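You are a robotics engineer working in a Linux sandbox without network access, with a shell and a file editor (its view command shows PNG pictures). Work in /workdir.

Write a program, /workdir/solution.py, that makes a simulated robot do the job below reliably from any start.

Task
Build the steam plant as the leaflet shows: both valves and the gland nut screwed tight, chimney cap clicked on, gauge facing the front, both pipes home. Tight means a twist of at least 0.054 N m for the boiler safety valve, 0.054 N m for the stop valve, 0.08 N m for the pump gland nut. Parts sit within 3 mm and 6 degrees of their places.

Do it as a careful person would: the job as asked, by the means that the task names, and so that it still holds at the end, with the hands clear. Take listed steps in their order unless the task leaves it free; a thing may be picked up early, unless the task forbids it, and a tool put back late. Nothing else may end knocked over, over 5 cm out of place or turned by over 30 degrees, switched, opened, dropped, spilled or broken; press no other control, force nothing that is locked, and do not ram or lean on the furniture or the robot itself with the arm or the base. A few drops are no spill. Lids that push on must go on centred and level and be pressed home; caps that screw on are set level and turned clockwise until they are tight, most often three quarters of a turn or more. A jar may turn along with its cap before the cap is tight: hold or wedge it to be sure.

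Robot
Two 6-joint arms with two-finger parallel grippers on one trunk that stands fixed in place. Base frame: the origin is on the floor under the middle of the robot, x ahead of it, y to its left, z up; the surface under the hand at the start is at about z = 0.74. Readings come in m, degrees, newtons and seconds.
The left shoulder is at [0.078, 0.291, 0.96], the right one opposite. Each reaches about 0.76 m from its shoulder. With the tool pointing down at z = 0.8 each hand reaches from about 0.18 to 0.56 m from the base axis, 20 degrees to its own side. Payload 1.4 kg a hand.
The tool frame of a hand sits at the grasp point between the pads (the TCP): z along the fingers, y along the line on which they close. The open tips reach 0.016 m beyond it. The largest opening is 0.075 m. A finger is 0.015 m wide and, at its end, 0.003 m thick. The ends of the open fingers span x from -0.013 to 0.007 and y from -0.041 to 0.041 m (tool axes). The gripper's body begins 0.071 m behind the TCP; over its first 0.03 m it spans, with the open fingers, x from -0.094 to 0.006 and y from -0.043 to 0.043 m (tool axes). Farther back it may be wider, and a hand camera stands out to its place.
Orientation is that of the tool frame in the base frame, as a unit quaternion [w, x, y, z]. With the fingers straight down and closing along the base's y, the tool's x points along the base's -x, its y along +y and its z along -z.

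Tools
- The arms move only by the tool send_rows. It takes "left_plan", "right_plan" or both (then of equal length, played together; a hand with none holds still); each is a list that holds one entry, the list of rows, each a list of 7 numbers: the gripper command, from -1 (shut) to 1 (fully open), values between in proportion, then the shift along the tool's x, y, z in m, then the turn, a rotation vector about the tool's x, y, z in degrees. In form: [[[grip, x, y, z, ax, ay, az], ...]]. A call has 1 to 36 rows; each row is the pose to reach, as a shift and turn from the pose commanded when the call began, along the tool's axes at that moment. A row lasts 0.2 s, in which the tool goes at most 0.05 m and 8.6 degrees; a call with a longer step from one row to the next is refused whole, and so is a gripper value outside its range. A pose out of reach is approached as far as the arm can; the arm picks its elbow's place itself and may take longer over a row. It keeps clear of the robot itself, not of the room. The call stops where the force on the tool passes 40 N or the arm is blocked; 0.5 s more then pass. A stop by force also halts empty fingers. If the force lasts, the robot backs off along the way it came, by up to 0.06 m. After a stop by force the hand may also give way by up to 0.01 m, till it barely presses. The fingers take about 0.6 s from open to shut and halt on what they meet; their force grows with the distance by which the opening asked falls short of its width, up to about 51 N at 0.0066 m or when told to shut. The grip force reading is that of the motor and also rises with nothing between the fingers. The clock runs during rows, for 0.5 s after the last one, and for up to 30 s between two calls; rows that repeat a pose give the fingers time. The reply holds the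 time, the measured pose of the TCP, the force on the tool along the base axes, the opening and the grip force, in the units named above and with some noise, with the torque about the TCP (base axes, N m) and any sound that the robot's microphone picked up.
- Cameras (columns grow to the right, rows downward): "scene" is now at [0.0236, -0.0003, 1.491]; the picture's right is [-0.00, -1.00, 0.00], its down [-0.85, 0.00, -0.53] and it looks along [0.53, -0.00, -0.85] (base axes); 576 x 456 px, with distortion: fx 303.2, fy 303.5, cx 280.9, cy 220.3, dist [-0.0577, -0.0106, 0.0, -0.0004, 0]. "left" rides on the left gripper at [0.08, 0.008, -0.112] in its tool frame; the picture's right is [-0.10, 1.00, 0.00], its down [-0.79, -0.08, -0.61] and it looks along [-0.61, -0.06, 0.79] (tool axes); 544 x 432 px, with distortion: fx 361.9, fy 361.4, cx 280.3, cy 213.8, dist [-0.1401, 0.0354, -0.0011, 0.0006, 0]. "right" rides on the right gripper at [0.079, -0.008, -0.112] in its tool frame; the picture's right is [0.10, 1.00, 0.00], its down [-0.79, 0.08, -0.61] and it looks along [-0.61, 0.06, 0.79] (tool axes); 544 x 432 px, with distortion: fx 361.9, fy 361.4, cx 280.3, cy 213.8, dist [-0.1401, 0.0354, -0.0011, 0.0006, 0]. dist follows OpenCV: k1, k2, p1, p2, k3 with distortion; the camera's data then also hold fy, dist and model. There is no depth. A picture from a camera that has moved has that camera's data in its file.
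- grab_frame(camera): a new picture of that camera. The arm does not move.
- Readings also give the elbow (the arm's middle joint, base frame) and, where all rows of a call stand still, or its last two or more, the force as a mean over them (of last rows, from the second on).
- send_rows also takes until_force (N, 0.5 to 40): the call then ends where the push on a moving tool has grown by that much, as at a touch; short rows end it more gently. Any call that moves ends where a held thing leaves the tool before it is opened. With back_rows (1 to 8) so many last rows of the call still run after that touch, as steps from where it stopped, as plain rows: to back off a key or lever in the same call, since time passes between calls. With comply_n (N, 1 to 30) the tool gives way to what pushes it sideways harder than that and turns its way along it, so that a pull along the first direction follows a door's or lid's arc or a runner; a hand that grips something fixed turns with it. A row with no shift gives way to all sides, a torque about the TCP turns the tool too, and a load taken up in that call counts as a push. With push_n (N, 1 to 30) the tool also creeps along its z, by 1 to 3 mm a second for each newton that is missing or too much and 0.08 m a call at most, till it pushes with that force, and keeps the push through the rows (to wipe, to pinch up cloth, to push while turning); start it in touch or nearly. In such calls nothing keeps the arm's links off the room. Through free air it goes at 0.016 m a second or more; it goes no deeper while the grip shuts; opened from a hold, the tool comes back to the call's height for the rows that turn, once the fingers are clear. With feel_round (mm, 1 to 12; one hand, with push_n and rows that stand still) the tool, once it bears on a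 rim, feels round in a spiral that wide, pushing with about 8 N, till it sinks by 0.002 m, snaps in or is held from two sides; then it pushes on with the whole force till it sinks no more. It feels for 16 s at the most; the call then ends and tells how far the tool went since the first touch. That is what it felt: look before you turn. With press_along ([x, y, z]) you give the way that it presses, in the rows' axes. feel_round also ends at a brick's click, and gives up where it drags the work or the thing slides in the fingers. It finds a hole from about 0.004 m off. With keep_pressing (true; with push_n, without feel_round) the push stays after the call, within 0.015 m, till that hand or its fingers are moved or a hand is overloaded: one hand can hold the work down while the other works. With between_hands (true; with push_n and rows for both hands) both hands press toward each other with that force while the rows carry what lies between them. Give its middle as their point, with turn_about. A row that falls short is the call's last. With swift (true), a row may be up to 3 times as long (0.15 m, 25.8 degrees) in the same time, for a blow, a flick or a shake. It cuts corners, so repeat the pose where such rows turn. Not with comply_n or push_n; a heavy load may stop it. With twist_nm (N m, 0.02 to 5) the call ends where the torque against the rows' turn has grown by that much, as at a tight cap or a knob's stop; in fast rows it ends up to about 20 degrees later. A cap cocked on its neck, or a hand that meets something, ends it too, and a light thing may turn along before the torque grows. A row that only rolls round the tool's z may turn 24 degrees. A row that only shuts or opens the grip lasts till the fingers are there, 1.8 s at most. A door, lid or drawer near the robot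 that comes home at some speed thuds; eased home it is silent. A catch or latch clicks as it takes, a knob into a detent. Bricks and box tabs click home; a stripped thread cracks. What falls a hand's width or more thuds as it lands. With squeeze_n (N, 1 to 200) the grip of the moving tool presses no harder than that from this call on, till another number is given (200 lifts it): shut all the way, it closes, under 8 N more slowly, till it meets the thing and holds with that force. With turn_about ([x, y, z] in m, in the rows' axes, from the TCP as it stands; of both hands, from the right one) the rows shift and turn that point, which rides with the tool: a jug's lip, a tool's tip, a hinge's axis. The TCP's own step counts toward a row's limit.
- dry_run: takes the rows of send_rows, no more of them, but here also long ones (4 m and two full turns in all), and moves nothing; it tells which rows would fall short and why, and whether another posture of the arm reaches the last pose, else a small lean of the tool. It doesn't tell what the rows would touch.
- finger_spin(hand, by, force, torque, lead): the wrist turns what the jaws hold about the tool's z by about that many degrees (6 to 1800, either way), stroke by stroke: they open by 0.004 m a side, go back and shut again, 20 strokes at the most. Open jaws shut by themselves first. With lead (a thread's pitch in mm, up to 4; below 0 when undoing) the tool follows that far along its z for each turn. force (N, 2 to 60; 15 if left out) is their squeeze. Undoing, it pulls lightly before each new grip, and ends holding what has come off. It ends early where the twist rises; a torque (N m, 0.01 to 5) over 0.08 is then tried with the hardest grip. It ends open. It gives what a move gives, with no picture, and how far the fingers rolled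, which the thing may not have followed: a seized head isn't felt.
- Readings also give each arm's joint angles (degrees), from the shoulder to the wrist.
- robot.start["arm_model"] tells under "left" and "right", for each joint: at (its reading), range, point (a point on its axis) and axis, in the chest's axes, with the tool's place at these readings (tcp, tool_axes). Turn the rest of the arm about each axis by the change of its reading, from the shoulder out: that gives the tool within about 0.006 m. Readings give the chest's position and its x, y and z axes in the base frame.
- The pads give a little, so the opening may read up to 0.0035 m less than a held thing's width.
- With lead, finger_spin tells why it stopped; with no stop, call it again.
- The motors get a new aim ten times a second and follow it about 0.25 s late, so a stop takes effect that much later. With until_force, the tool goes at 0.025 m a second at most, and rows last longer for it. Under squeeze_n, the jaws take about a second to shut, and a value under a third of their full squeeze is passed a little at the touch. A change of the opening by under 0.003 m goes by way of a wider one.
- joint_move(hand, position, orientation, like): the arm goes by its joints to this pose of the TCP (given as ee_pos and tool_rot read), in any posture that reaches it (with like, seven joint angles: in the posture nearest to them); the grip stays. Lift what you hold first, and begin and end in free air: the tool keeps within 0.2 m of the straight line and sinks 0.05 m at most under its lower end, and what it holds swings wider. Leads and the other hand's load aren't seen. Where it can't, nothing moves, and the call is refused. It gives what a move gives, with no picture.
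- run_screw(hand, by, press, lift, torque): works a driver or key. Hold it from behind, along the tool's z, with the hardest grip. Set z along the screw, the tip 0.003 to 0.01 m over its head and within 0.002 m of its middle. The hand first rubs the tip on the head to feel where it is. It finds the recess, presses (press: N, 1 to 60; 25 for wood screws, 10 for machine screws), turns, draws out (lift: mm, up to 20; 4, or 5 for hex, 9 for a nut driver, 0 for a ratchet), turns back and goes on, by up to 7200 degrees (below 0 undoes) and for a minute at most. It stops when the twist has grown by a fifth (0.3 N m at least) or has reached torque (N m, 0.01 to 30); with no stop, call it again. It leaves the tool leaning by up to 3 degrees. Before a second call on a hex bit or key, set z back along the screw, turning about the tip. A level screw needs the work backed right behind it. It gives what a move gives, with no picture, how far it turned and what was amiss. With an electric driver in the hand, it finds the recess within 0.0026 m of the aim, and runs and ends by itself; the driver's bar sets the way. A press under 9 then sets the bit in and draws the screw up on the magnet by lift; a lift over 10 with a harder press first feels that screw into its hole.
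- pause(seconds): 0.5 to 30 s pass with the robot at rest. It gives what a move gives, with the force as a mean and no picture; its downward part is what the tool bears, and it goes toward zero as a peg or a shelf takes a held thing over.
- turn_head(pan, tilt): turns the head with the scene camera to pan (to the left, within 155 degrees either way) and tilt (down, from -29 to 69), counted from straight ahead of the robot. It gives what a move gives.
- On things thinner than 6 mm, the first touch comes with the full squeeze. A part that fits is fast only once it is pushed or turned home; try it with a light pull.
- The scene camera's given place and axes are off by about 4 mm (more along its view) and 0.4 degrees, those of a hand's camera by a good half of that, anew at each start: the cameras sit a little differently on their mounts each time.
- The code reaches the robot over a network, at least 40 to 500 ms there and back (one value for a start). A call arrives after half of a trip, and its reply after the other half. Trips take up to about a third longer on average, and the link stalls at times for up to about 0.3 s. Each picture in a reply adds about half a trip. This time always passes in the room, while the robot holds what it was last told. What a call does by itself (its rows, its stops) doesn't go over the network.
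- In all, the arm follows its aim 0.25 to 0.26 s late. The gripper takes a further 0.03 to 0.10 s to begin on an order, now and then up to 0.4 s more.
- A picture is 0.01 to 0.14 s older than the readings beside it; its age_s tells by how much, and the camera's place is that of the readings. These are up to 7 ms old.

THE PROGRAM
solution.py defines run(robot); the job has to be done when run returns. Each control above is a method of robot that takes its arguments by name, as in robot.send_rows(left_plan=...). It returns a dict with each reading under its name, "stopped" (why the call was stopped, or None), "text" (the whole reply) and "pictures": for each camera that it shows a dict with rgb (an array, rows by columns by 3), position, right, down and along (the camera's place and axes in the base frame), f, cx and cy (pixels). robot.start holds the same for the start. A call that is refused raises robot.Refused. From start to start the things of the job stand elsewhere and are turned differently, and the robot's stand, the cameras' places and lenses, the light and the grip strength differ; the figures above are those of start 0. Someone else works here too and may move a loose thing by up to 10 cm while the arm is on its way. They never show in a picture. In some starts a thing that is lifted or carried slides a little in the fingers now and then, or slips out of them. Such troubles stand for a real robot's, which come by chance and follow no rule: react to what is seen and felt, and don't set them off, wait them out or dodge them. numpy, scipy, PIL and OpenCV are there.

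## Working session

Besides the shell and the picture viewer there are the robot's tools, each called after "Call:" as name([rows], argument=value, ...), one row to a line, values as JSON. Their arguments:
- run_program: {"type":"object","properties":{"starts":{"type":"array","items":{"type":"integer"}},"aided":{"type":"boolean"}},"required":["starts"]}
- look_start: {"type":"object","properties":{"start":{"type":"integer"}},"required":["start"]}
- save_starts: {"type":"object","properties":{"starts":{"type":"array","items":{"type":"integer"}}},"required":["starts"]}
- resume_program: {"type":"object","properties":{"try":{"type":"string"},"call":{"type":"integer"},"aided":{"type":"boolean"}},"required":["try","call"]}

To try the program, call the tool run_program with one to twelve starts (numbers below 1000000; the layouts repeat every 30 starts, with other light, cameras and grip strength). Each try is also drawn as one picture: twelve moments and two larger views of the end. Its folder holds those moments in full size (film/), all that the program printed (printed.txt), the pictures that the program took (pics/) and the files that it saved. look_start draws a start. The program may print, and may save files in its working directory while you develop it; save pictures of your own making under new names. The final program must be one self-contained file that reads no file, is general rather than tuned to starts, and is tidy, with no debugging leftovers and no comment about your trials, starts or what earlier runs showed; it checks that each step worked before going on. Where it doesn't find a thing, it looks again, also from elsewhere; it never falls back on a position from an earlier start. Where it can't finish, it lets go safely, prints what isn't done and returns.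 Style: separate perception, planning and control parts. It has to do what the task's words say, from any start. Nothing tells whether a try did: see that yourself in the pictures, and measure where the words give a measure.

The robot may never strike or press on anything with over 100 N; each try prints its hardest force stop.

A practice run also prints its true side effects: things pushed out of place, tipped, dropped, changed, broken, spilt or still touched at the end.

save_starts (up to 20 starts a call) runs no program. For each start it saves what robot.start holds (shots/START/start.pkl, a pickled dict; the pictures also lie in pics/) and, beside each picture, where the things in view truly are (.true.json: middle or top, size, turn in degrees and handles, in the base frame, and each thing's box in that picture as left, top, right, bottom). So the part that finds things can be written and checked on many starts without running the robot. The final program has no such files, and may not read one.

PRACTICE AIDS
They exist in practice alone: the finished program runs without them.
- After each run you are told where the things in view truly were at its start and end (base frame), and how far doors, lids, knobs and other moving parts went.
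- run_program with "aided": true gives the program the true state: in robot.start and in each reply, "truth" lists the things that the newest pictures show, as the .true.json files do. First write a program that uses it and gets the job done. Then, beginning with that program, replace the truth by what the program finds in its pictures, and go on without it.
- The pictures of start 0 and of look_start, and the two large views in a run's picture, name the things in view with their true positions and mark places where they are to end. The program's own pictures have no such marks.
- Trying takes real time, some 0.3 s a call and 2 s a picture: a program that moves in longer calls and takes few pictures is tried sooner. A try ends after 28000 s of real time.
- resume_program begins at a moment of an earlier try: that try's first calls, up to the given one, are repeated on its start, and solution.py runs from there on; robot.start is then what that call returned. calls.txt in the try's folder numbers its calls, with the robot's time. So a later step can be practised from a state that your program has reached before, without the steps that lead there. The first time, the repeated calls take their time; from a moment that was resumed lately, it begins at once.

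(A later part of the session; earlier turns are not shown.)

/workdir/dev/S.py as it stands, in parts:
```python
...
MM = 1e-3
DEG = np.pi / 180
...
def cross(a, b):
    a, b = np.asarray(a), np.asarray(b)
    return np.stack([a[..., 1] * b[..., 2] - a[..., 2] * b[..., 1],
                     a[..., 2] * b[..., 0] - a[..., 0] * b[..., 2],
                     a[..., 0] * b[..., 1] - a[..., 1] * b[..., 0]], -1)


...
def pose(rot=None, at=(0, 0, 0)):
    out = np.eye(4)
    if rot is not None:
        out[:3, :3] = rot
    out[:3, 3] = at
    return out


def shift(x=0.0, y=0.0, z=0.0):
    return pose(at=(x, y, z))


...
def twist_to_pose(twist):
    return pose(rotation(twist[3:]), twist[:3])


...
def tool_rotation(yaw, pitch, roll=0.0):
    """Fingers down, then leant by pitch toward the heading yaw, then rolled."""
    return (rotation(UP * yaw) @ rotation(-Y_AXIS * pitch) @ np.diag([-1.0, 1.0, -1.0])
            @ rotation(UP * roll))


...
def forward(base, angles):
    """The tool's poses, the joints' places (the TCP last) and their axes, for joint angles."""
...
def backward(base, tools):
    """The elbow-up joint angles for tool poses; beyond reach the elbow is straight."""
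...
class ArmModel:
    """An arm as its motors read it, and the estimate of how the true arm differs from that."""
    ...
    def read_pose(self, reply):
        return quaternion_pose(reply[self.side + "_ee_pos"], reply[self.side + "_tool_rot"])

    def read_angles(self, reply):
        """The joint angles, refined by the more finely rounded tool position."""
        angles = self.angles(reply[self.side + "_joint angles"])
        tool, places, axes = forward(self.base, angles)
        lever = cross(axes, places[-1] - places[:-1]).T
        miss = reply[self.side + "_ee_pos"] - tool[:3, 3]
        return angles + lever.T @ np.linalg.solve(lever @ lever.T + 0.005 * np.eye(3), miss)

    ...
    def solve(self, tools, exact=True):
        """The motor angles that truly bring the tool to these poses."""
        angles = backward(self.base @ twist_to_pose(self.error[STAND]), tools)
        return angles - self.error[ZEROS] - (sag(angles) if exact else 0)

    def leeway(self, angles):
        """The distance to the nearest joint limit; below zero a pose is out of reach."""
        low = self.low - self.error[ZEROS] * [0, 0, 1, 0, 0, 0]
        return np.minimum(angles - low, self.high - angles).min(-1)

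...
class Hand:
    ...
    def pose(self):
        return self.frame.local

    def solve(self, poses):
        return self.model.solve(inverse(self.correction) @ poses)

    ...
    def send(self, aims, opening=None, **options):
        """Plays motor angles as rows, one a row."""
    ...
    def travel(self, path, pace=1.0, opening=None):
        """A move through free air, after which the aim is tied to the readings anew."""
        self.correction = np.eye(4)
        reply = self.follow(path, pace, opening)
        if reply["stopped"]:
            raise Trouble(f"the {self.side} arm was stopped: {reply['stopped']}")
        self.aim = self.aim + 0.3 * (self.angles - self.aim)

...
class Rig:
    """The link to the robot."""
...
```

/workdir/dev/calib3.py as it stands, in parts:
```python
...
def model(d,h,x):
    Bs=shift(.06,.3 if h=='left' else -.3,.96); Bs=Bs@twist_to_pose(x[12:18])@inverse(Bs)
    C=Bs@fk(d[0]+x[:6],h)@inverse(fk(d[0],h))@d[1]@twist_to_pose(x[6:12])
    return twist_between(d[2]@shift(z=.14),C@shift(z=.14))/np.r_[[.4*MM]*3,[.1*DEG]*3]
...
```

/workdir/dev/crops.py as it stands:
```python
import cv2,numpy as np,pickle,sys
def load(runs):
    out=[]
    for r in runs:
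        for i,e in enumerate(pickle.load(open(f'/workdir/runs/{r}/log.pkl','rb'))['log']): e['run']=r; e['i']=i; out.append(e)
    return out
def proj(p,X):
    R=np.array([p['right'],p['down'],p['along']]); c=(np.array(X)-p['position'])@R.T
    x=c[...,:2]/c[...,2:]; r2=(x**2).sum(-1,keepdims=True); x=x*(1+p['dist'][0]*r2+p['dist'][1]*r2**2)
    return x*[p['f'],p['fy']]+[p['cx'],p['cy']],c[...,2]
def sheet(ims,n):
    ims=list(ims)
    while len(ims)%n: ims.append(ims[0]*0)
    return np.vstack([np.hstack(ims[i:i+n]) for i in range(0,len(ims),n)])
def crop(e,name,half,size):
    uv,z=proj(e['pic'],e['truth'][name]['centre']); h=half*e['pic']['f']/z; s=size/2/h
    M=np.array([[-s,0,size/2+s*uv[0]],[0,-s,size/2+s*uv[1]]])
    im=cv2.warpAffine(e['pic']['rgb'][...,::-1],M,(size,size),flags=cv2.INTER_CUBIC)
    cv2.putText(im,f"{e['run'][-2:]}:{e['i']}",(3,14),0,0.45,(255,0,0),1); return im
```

View /tmp/a.png

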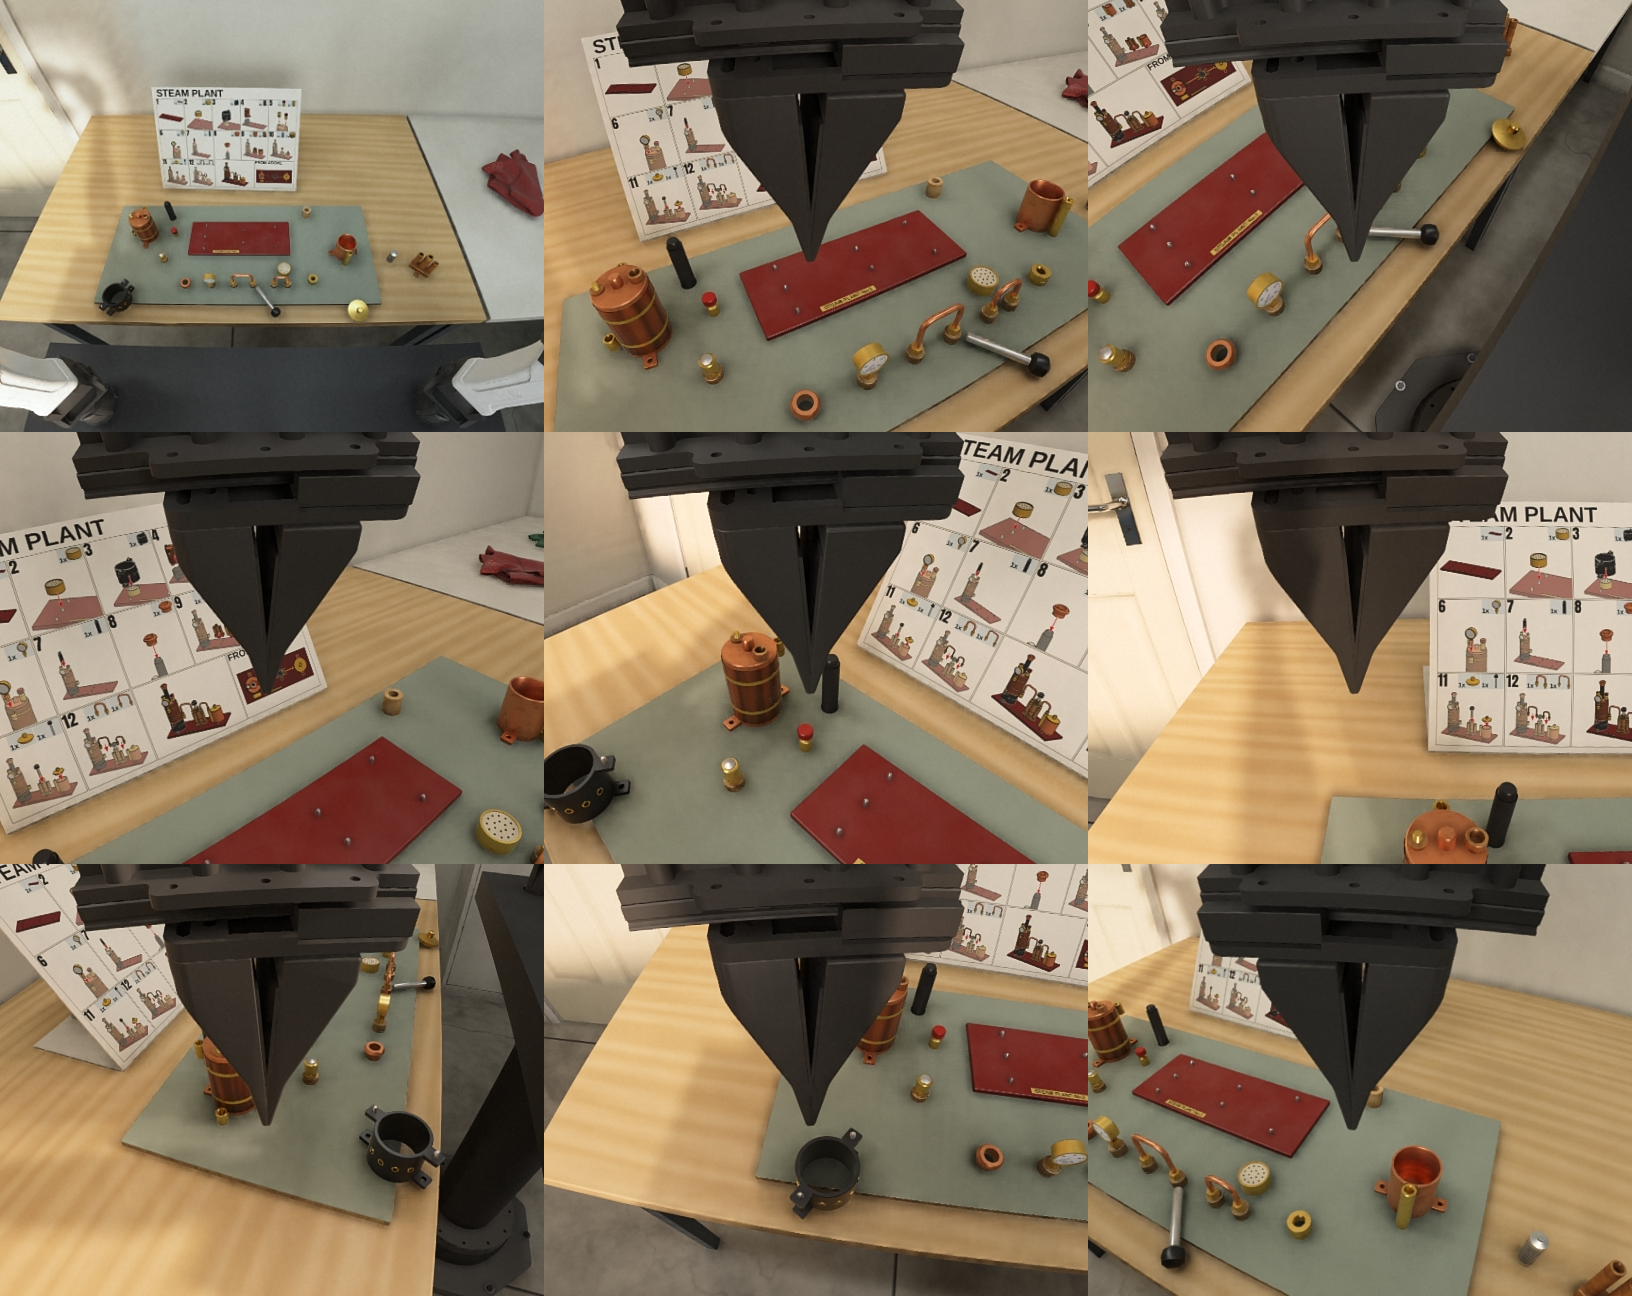

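View /tmp/b.png

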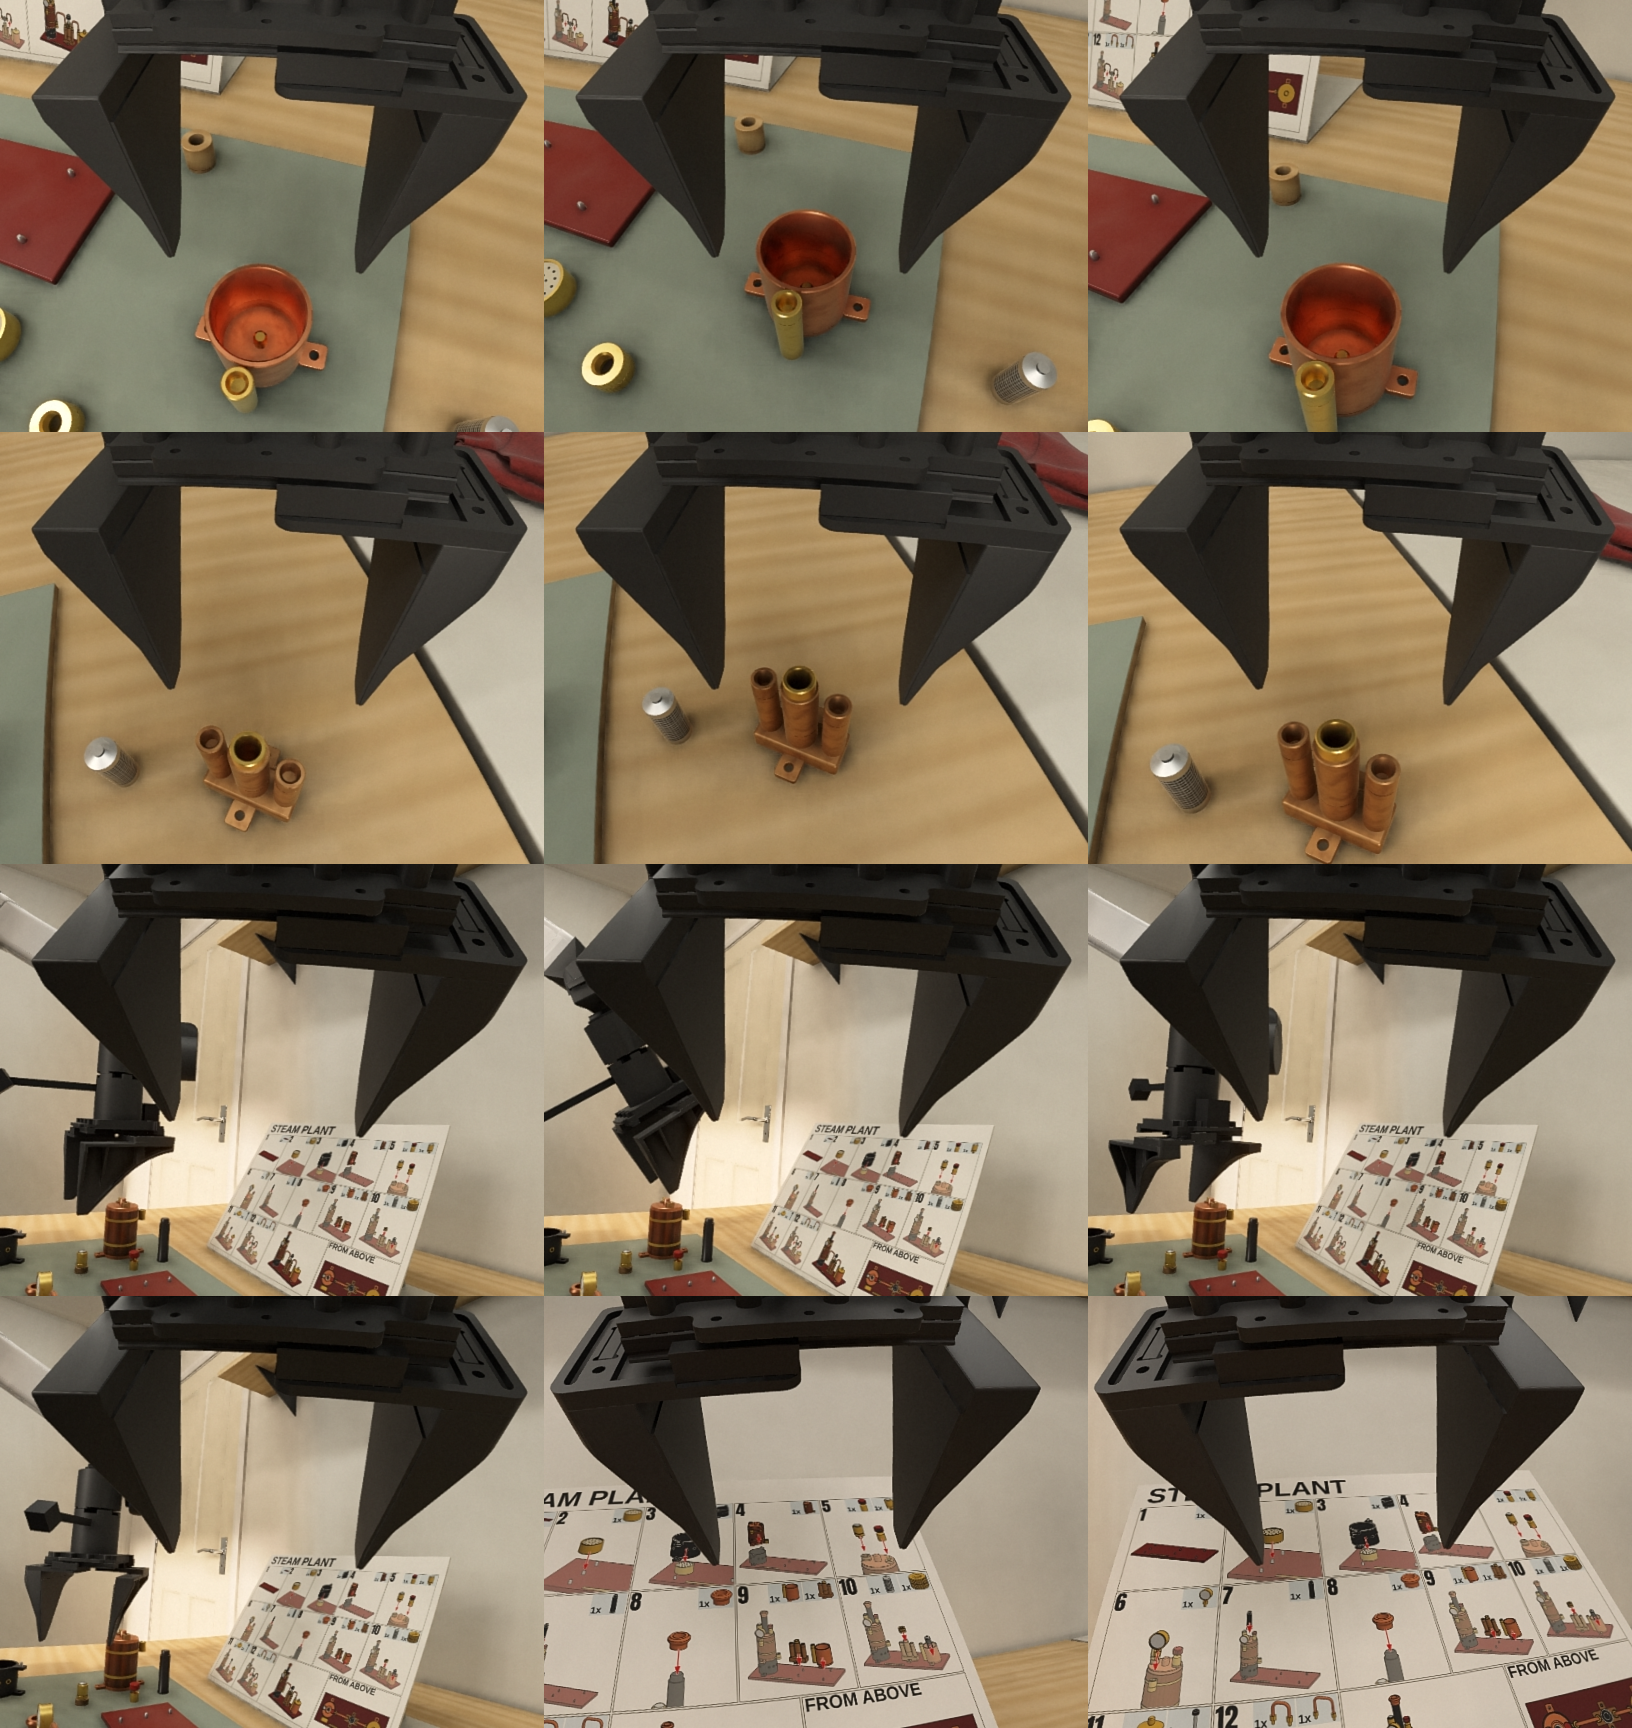

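```bash
cd /workdir; cat > /tmp/k.py <<'E'
import sys; sys.path.insert(0,'/workdir/dev')
from viz import *
import pickle,glob
X=[];Y=[];D=[]
for f in sorted(glob.glob('runs/010_start*/rec.pkl')):
    r=pickle.load(open(f,'rb')); st=r['start']
    for side in('left','right'):
        m=ArmModel(side,st); cmd=m.read_pose(st); prev=m.read_angles(st); xs=[];ys=[]
        for name,k,rep in r['log'][:r['n']]:
            if name=='send_rows' and side+'_plan' in k:
                row=np.array(k[side+'_plan'][0][-1][1:]); cmd=cmd@twist_to_pose(row*[1,1,1,DEG,DEG,DEG])
                q=m.read_angles(rep); a=backward(m.base,cmd); _,pl,ax=forward(m.base,q)
                tau=cross(ax,pl[-1]-pl[:-1])@np.array(rep[side+'_contact_force'])+ax@np.array(rep[side+'_torque'])
                X.append(a-q);Y.append(tau);D.append(np.sign(q-prev)); prev=q
X=np.array(X);Y=np.array(Y);D=np.array(D)
for j in range(6):
    A=np.c_[X[:,j],np.ones(len(X))]; c=np.linalg.lstsq(A,Y[:,j],rcond=None)[0]
    print(j,c,np.std(Y[:,j]-A@c),np.std(Y[:,j]),'lag+',np.mean(X[D[:,j]>0,j])/DEG,np.std(X[D[:,j]>0,j])/DEG,'lag-',np.mean(X[D[:,j]<0,j])/DEG,np.std(X[D[:,j]<0,j])/DEG)
r=pickle.load(open('runs/010_start9/rec.pkl','rb')); m=ArmModel('left',r['start'])
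for p,d,a,q,F,T,s in r['extra']:
    _,pl,ax=forward(m.base,q); tau=cross(ax,pl[-1]-pl[:-1])@np.array(F)+ax@np.array(T)
    print(p,d,(a-q)/DEG,tau,F,T)
E
python3 /tmp/k.py; grep -v '^\[' runs/010_start9/printed.txt | head -3 | cut -c1-600
```

```text
0 [-5.95  0.01] 0.18109007677533195 0.18314144669910434 lag+ 0.17332721546217608 0.22039549209778314 lag- -0.165360305214263 0.18070582581120534
1 [8.72 0.06] 0.31599324612311197 0.3199676440735845 lag+ 0.2472382116041703 0.2614254550519444 lag- -0.18473998423277826 0.252019667494087
2 [-25.02   0.06] 0.7313630602133635 0.7522111537297832 lag+ 0.17984062789682356 0.2882744667638385 lag- -0.28907094285322604 0.3669058734108452
3 [-8.77  0.04] 0.5084195588482151 0.5106599702582734 lag+ 0.14864876580810488 0.25419476984518447 lag- -0.20231676369731239 0.26199887602841365
4 [3.27 0.  ] 0.09958015024832409 0.10047649966164791 lag+ 0.13722803353687332 0.19736642053189127 lag- -0.07386884799594394 0.2201207253516442
5 [-3.73 -0.  ] 0.06138416390062455 0.06418809599850074 lag+ 0.19315643532851334 0.22288115129179006 lag- -0.18039616524070323 0.21650175678748954
5 0 [ 0.19  0.06  0.22 -0.11 -0.    0.  ] [-0.07  0.26  0.42  0.28 -0.03 -0.01] [-1.19, 0.42, -0.17] [-0.02, -0.01, -0.02]
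5 2 [ 0.2   0.22  0.36 -0.37  0.    0.  ] [0.02 0.09 0.21 0.17 0.01 0.01] [-0.58, 0.29, 0.06] [0.01, 0.01, 0.01]
5 4 [ 0.22  0.3   0.56 -0.42  0.01  0.  ] [ 0.11 -0.15  0.14  0.25  0.03  0.01] [-0.74, 0.54, 0.74] [0.0, 0.02, 0.02]
5 6 [ 0.24  0.34  0.7  -0.56  0.02  0.  ] [ 0.01 -0.33 -0.1   0.06  0.02 -0.06] [-0.28, 0.26, 0.81] [-0.01, -0.04, -0.05]
5 8 [ 0.24  0.23  0.85 -0.5  -0.02 -0.09] [ 0.05 -0.18 -0.16 -0.02  0.02 -0.  ] [0.45, -0.09, 0.41] [0.03, 0.07, 0.0]
5 12 [ 0.18  0.34  0.64 -0.41 -0.   -0.09] [ 0.04 -0.48 -0.46 -0.19  0.    0.01] [0.94, -0.36, 0.82] [0.01, 0.04, 0.01]
5 16 [ 0.2   0.38  0.84 -0.52  0.01 -0.09] [ 0.02 -0.01  0.13  0.14 -0.   -0.01] [-0.46, 0.27, 0.24] [-0.01, 0.01, -0.01]
5 20 [ 0.24  0.43  0.59 -0.47 -0.02 -0.08] [ 0.07 -0.11  0.21  0.29 -0.02 -0.  ] [-0.91, 0.59, 0.73] [-0.04, 0.03, 0.0]
5 12 [ 0.19 -0.29  0.14 -0.09  0.   -0.09] [-0.02  0.34  0.23  0.03 -0.01 -0.01] [-0.28, 0.1, -0.73] [-0.01, -0.02, -0.01]
5 4 [ 0.22 -0.67  0.44  0.04  0.01 -0.1 ] [0.1  0.54 0.32 0.01 0.04 0.  ] [-0.18, 0.3, -1.22] [-0.01, -0.03, 0.01]
5 0 [ 0.21 -0.71  0.51  0.02  0.01 -0.  ] [ 0.08  0.23  0.16  0.02  0.01 -0.01] [-0.17, 0.27, -0.51] [-0.03, -0.02, 0.0]
5 -4 [ 0.21 -0.51  0.26  0.09  0.   -0.  ] [ 0.07  0.35  0.23  0.02  0.02 -0.02] [-0.19, 0.28, -0.78] [-0.02, -0.02, -0.01]
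35 0 [ 0.19 -0.01 -0.02 -0.06 -0.1   0.  ] [-0.02  0.04  0.03 -0.02 -0.01 -0.02] [-0.1, 0.05, -0.19] [-0.03, -0.06, -0.02]
35 2 [ 0.22  0.31 -0.01 -0.36 -0.09 -0.  ] [ 0.09 -0.34 -0.21 -0.07  0.05 -0.04] [0.09, 0.23, 0.8] [0.03, 0.0, -0.02]
35 4 [ 0.2   0.61  0.04 -0.72 -0.1   0.  ] [ 0.04 -0.77 -0.35 -0.11  0.02  0.01] [-0.46, 0.27, 1.93] [-0.01, -0.02, 0.02]
35 6 [ 0.2   0.92  0.1  -1.09 -0.1   0.  ] [ 0.06 -0.96 -0.4  -0.07  0.   -0.  ] [-0.56, 0.43, 2.62] [0.01, 0.06, -0.01]
35 8 [ 0.2   1.19  0.16 -1.35 -0.09  0.01] [ 0.13 -1.3  -0.51 -0.11  0.02 -0.02] [-0.91, 0.77, 3.51] [-0.01, 0.02, -0.02]
35 12 [ 0.18  1.68  0.24 -1.57 -0.1   0.01] [ 0.05 -1.51 -0.1   0.19 -0.    0.01] [-2.67, 1.36, 4.89] [0.02, 0.07, 0.0]
35 16 [ 0.2   2.15  0.29 -1.61 -0.09  0.01] [-0.07 -2.   -0.32  0.1  -0.04 -0.01] [-3.11, 1.31, 6.11] [0.03, 0.04, -0.02]
35 20 [ 0.19  2.55  0.36 -1.61 -0.09 -0.08] [ 0.1  -2.54 -0.53  0.04  0.02 -0.02] [-3.41, 1.84, 7.51] [0.03, 0.04, -0.01]
35 12 [ 0.19  1.28  0.23 -0.18 -0.09  0.01] [-0.04 -1.36 -0.08  0.1  -0.05  0.  ] [-2.64, 1.17, 4.19] [-0.04, -0.04, -0.02]
35 4 [ 0.23  0.13  0.08  1.03 -0.08 -0.  ] [ 0.09 -0.23 -0.28 -0.19  0.02 -0.02] [0.39, 0.07, 0.15] [-0.05, -0.09, -0.02]
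35 0 [ 0.19 -0.26  0.01  0.71 -0.1   0.  ] [-0.09  0.13 -0.03 -0.08 -0.01 -0.02] [0.22, -0.29, -0.59] [0.0, -0.08, -0.01]
35 -4 [ 0.21 -0.44 -0.07 -0.31 -0.1  -0.  ] [ 0.16  0.3   0.1  -0.    0.08  0.  ] [0.41, 0.13, -0.9] [0.0, -0.03, 0.03]
t: 100.2
left_ee_pos: [0.4696, 0.1176, 0.7967]
left_tool_rot: [0.041, 0.215, 0.976, -0.011]
```

```bash
cd /workdir; cat > solution.py <<'E'
import os,sys; os.environ['OPENBLAS_NUM_THREADS']='1'; sys.path.insert(0,'/workdir/dev')
from S import *
import pickle
def run(robot):
    rig=Rig(robot); L,Rt=rig.hands; out=[]
    rng=np.random.default_rng(int(os.getcwd().split('start')[-1]))
    Rt.travel([Rt.solve(pose(tool_rotation(-50*DEG,10*DEG),(.22,-.5,1.02)))],opening=0)
    for trial in range(6):
        while 1:
            goal=pose(tool_rotation(rng.uniform(-40,10)*DEG,rng.uniform(20,55)*DEG),(rng.uniform(.42,.56),rng.uniform(0,.25),rng.uniform(.89,.93)))
            if L.model.leeway(L.solve(goal))>8*DEG: break
        mode=trial%3
        q=L.solve(goal); down=L.solve(shift(z=-.001)@goal)-q
        L.travel([L.solve(shift(z=.03)@goal)],opening=0); aim=q.copy()
        back=-np.where(down>=0,1,-1)*np.maximum(abs(down)*10,np.array([.8,1.3,1.5,1.2,.8,.8])*DEG)
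        def note(tag,g): out.append((trial,mode,tag,(L.pose-g)[:3,3]*1e3,(L.aim-L.angles)/DEG,(L.angles-L.solve(g))/DEG))
        for it in range(5):
            if mode==0: L.send([aim+back,aim+back,aim+back*.3,aim])
            elif mode==1:
                w=np.array([.45,.8,.9,.7,.45,.45])*DEG; L.send([aim+w,aim+w,aim-w*.85,aim-w*.85,aim+w*.65,aim+w*.65,aim-w*.45,aim-w*.45,aim+w*.25,aim])
            else: L.send([aim,aim])
            note(it,goal); last=aim.copy(); aim=aim+(q-L.angles)*(1 if it<2 or mode==2 else .7)
        for d in(3,6,10):
            L.send([last+down*d]*2); note(f'd{d}',shift(z=-d*MM)@goal)
    pickle.dump(out,open('out.pkl','wb'))
E
```

```text
(no output)
```

Call:
run_program(starts=[0,5], aided=true)

```text
start 0: the program ran to its end; ended at 89 s after 55 calls; force stops 0; side effects: none; picture: runs/011_start0/film.png
truly, at the start (base frame, m): gas burner middle [0.38, 0.395, 0.754], turned 16.0 degrees; firebox middle [0.475, 0.369, 0.775], turned -29.0 degrees; upright boiler middle [0.601, 0.37, 0.799], turned -64.0 degrees; tall chimney middle [0.576, 0.239, 0.786], turned -175.0 degrees; small boiler gauge middle [0.385, 0.085, 0.779], turned -90.0 degrees; feed pump middle [0.562, -0.228, 0.785], turned 144.0 degrees; pump ram middle [0.664, 0.023, 0.783], turned 2.0 degrees; copper feed tank middle [0.589, -0.338, 0.78], turned 82.0 degrees; water strainer middle [0.306, 0.066, 0.762], turned -92.0 degrees; feed tank lid middle [0.503, -0.418, 0.753], turned -87.0 degrees; wide copper pipe middle [0.385, 0.005, 0.782], turned -90.0 degrees; narrow copper pipe middle [0.385, -0.09, 0.776], turned -90.0 degrees; boiler safety valve middle [0.455, 0.22, 0.767], turned -90.0 degrees; stop valve middle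 [0.534, 0.24, 0.763], turned 108.0 degrees; copper chimney cap middle [0.385, 0.15, 0.757], turned -90.0 degrees; pump gland nut middle [0.38, -0.175, 0.757], turned -90.0 degrees
truly, at the end (base frame, m): gas burner middle [0.38, 0.395, 0.754], turned 16.0 degrees; firebox middle [0.475, 0.369, 0.775], turned -29.0 degrees; tall chimney middle [0.576, 0.239, 0.786], turned -175.0 degrees; small boiler gauge middle [0.385, 0.085, 0.779], turned -90.0 degrees; feed pump middle [0.562, -0.228, 0.785], turned 144.0 degrees; pump ram middle [0.664, 0.023, 0.783], turned 2.0 degrees; copper feed tank middle [0.589, -0.338, 0.78], turned 82.0 degrees; water strainer middle [0.306, 0.066, 0.762], turned -92.0 degrees; feed tank lid middle [0.503, -0.418, 0.753], turned -87.0 degrees; wide copper pipe middle [0.385, 0.005, 0.782], turned -90.0 degrees; narrow copper pipe middle [0.385, -0.09, 0.776], turned -90.0 degrees; boiler safety valve middle [0.455, 0.22, 0.767], turned -90.0 degrees; stop valve middle [0.534, 0.24, 0.763], turned 108.0 degrees; copper chimney cap middle [0.385, 0.15, 0.757], turned -90.0 degrees; pump gland nut middle [0.38, -0.175, 0.757], turned -90.0 degrees; steam plant board middle [0.485, 0.02, 0.757], turned -90.0 degrees

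start 5: the program ran to its end; ended at 81 s after 55 calls; force stops 0; side effects: none; picture: runs/011_start5/film.png
truly, at the start (base frame, m): gas burner middle [0.373, -0.068, 0.754], turned 130.0 degrees; firebox middle [0.454, 0.358, 0.772], turned 7.0 degrees; upright boiler middle [0.679, 0.297, 0.799], turned 66.0 degrees; tall chimney middle [0.64, 0.17, 0.786], turned -95.0 degrees; small boiler gauge middle [0.435, 0.035, 0.779], turned -90.0 degrees; feed pump middle [0.527, -0.411, 0.782], turned 124.0 degrees; copper feed tank middle [0.517, -0.251, 0.78], turned 64.0 degrees; water strainer middle [0.418, -0.3, 0.771], turned 59.0 degrees; feed tank lid middle [0.38, -0.397, 0.76], turned 55.0 degrees; wide copper pipe middle [0.435, -0.045, 0.782], turned -90.0 degrees; narrow copper pipe middle [0.435, -0.14, 0.776], turned -90.0 degrees; boiler safety valve middle [0.505, 0.17, 0.767], turned -90.0 degrees; stop valve middle [0.589, 0.152, 0.763], turned -25.0 degrees; copper chimney cap middle [0.421, 0.088, 0.757], turned 19.0 degrees; pump gland nut middle [0.43, -0.225, 0.757], turned -90.0 degrees; steam plant board middle [0.535, -0.03, 0.757], turned -90.0 degrees
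truly, at the end (base frame, m): gas burner middle [0.373, -0.068, 0.754], turned 130.0 degrees; firebox middle [0.454, 0.358, 0.772], turned 7.0 degrees; upright boiler middle [0.679, 0.297, 0.799], turned 66.0 degrees; tall chimney middle [0.64, 0.17, 0.786], turned -95.0 degrees; small boiler gauge middle [0.435, 0.035, 0.779], turned -90.0 degrees; feed pump middle [0.527, -0.411, 0.782], turned 124.0 degrees; pump ram middle [0.6, -0.403, 0.783], turned -173.0 degrees; copper feed tank middle [0.517, -0.251, 0.78], turned 64.0 degrees; water strainer middle [0.418, -0.3, 0.771], turned 59.0 degrees; feed tank lid middle [0.38, -0.397, 0.76], turned 55.0 degrees; wide copper pipe middle [0.435, -0.045, 0.782], turned -90.0 degrees; narrow copper pipe middle [0.435, -0.14, 0.776], turned -90.0 degrees; boiler safety valve middle [0.505, 0.17, 0.767], turned -90.0 degrees; stop valve middle [0.589, 0.152, 0.763], turned -25.0 degrees; copper chimney cap middle [0.421, 0.088, 0.757], turned 19.0 degrees; pump gland nut middle [0.43, -0.225, 0.757], turned -90.0 degrees
```

```bash
cd /workdir; python3 - <<'E'
import pickle,glob,numpy as np
np.set_printoptions(precision=1,suppress=True,linewidth=250,floatmode='fixed')
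for mode in range(3):
  for f in sorted(glob.glob('runs/011*/out.pkl')):
    o=pickle.load(open(f,'rb'))
    for t in(mode,mode+3): print(mode,' '.join(str(e[3]) for e in o if e[0]==t))
np.set_printoptions(precision=2)
for e in o[:24]: print(e[1],e[2],e[4],e[5])
E
```

```text
0 [ 1.9 -1.8  4.8] [-0.4  0.6  0.1] [-0.1  1.7 -3.1] [ 0.8 -1.0  1.8] [-0.2  0.7  0.1] [-0.5  1.2 -0.9] [-0.9  0.3 -0.0] [-1.3  0.8  0.4]
0 [1.1 0.5 4.7] [-0.3 -0.5  0.3] [1.4 0.5 1.4] [-0.7  0.1 -0.7] [-0.1 -1.0  0.3] [-0.5 -1.1 -1.2] [-0.7 -0.7 -0.8] [-0.8 -1.0 -2.0]
0 [2.8 0.7 4.5] [ 0.7 -1.0  0.3] [ 0.5  1.0 -0.5] [-1.1 -0.7  1.8] [ 0.1 -0.4 -1.0] [-1.1  0.3 -2.9] [-2.2  0.7 -2.2] [-2.6  1.1 -3.4]
0 [ 1.0 -0.0  5.9] [ 2.1 -0.3  0.8] [-0.9 -1.4 -2.3] [-0.2  1.0  0.8] [-0.3  0.6 -1.6] [-0.7 -0.9 -2.3] [-0.7 -0.3 -0.9] [-1.0 -0.3 -0.7]
1 [-0.3  0.8  0.9] [-1.4 -0.3 -1.9] [-0.2  1.7  0.2] [ 0.2 -1.6  0.9] [ 0.5 -1.6  2.9] [ 1.1 -0.6  3.9] [ 0.7 -0.8  3.9] [ 1.3 -1.6  4.4]
1 [-1.9  0.7 -0.2] [ 0.8  1.2 -0.1] [ 2.0 -1.8  1.5] [ 0.5 -0.6 -0.4] [-0.7 -0.4 -1.6] [-0.1  0.3  1.4] [-1.1  0.4  2.8] [-0.2  0.2  3.9]
1 [ 0.2 -1.7 -0.5] [-0.5 -0.4  1.8] [ 2.7 -0.8  0.5] [ 0.4  0.4 -2.3] [0.2 0.6 3.0] [-1.4  0.3  2.5] [-1.2  0.5  3.6] [-1.0 -0.3  6.2]
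1 [ 0.1 -2.3  0.3] [-1.2  1.2  1.2] [ 0.3  2.0 -2.9] [-0.7 -0.9 -0.4] [1.2 0.2 1.9] [1.1 0.0 2.1] [-0.0  0.8 -1.1] [-0.3  0.5 -2.4]
2 [-0.1 -0.1  5.4] [-0.4  0.1 -1.2] [-0.3  0.5 -1.7] [-0.6 -0.0 -1.6] [-0.2  0.4 -1.1] [-0.0  0.6  1.3] [ 0.9 -0.4  2.2] [ 1.3 -0.3  3.1]
2 [2.6 0.4 5.1] [-1.2  0.2 -0.9] [-1.3  0.4 -1.4] [-1.2 -0.4 -1.4] [-0.4  0.5 -0.9] [0.2 0.1 1.6] [ 1.7 -1.2  2.8] [ 1.3 -1.1  2.2]
2 [ 1.2 -0.6  3.1] [ 0.1 -0.8  0.1] [-0.0 -0.8  0.1] [ 0.2 -0.3 -0.0] [-2.8  0.2 -1.6] [-2.1  1.0 -0.9] [-0.1  0.9  0.5] [0.6 0.0 1.2]
2 [ 1.0 -1.0  6.3] [-1.1  0.0 -2.0] [-1.1  0.2 -1.9] [-0.2 -0.1 -1.4] [ 0.4  0.7 -1.2] [3.1 0.5 2.4] [2.7 0.7 2.8] [3.4 0.6 4.7]
0 0 [-0.30  0.24  0.51 -0.23  0.15  0.13] [ 0.30 -0.24 -0.51  0.23 -0.15 -0.13]
0 1 [-0.30  0.14  0.67 -0.11  0.32  0.25] [-0.01  0.10 -0.16 -0.12 -0.16 -0.12]
0 2 [-0.42  0.05  0.74 -0.19  0.27  0.07] [ 0.13  0.09 -0.07  0.08  0.05  0.18]
0 3 [-0.15  0.31  0.77 -0.46 -0.05  0.05] [-0.24 -0.24 -0.05  0.30  0.33  0.08]
0 4 [-0.18  0.16  0.54  0.09  0.02 -0.01] [-0.04  0.08  0.22 -0.46  0.03  0.07]
0 d3 [-0.17  0.09  0.35  0.01  0.02 -0.01] [-0.05  0.15  0.41 -0.38  0.03  0.08]
0 d6 [-0.14  0.39  0.07 -0.02  0.03 -0.10] [-0.07 -0.16  0.70 -0.36  0.02  0.17]
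0 d10 [-0.16  0.28 -0.00  0.05  0.03 -0.10] [-0.06 -0.06  0.80 -0.42  0.02  0.17]
1 0 [ 0.18 -0.26  0.26  0.03 -0.11 -0.16] [-0.18  0.26 -0.26 -0.03  0.11  0.16]
1 1 [ 0.25  0.06  0.11  0.15 -0.12 -0.22] [-0.08 -0.33  0.15 -0.12  0.01  0.06]
1 2 [ 0.12 -0.43  0.91 -0.07 -0.13 -0.08] [ 0.13  0.49 -0.80  0.21  0.01 -0.14]
1 3 [ 0.08 -0.61  0.70  0.03 -0.05  0.02] [ 0.07  0.33 -0.03 -0.03 -0.08 -0.14]
1 4 [ 0.01 -0.29  1.03 -0.47 -0.07 -0.19] [ 0.10 -0.23 -0.34  0.49 -0.00  0.16]
1 d3 [ 0.17 -0.26  0.97 -0.69 -0.08 -0.28] [-0.07 -0.26 -0.27  0.71  0.01  0.26]
1 d6 [ 0.14 -0.13  0.99 -0.72 -0.09 -0.28] [-0.03 -0.40 -0.28  0.74  0.02  0.25]
1 d10 [ 0.19  0.07  1.21 -0.84 -0.07 -0.27] [-0.08 -0.62 -0.47  0.85 -0.00  0.25]
2 0 [ 0.11  0.39  0.01  0.26 -0.20 -0.24] [-0.11 -0.39 -0.01 -0.26  0.20  0.24]
2 1 [ 0.21  0.41 -0.04  0.36 -0.20 -0.29] [-0.10 -0.03  0.04 -0.10  0.00  0.04]
2 2 [ 0.31  0.45 -0.09  0.45 -0.20 -0.33] [-0.10 -0.04  0.05 -0.09  0.00  0.04]
2 3 [ 0.32  0.47 -0.13  0.55 -0.10 -0.17] [-0.01 -0.01  0.04 -0.11 -0.10 -0.16]
2 4 [ 0.32  0.33 -0.08 -0.17  0.00 -0.01] [-0.00  0.14 -0.05  0.72 -0.10 -0.16]
2 d3 [ 0.21  0.10  0.44 -0.63 -0.00 -0.01] [ 0.12  0.37 -0.57  1.18 -0.09 -0.16]
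2 d6 [ 0.19 -0.06  0.91 -0.69 -0.01 -0.01] [ 0.14  0.51 -1.03  1.24 -0.09 -0.16]
2 d10 [ 0.29 -0.01  0.94 -0.53 -0.01 -0.01] [ 0.03  0.45 -1.03  1.08 -0.09 -0.16]
```

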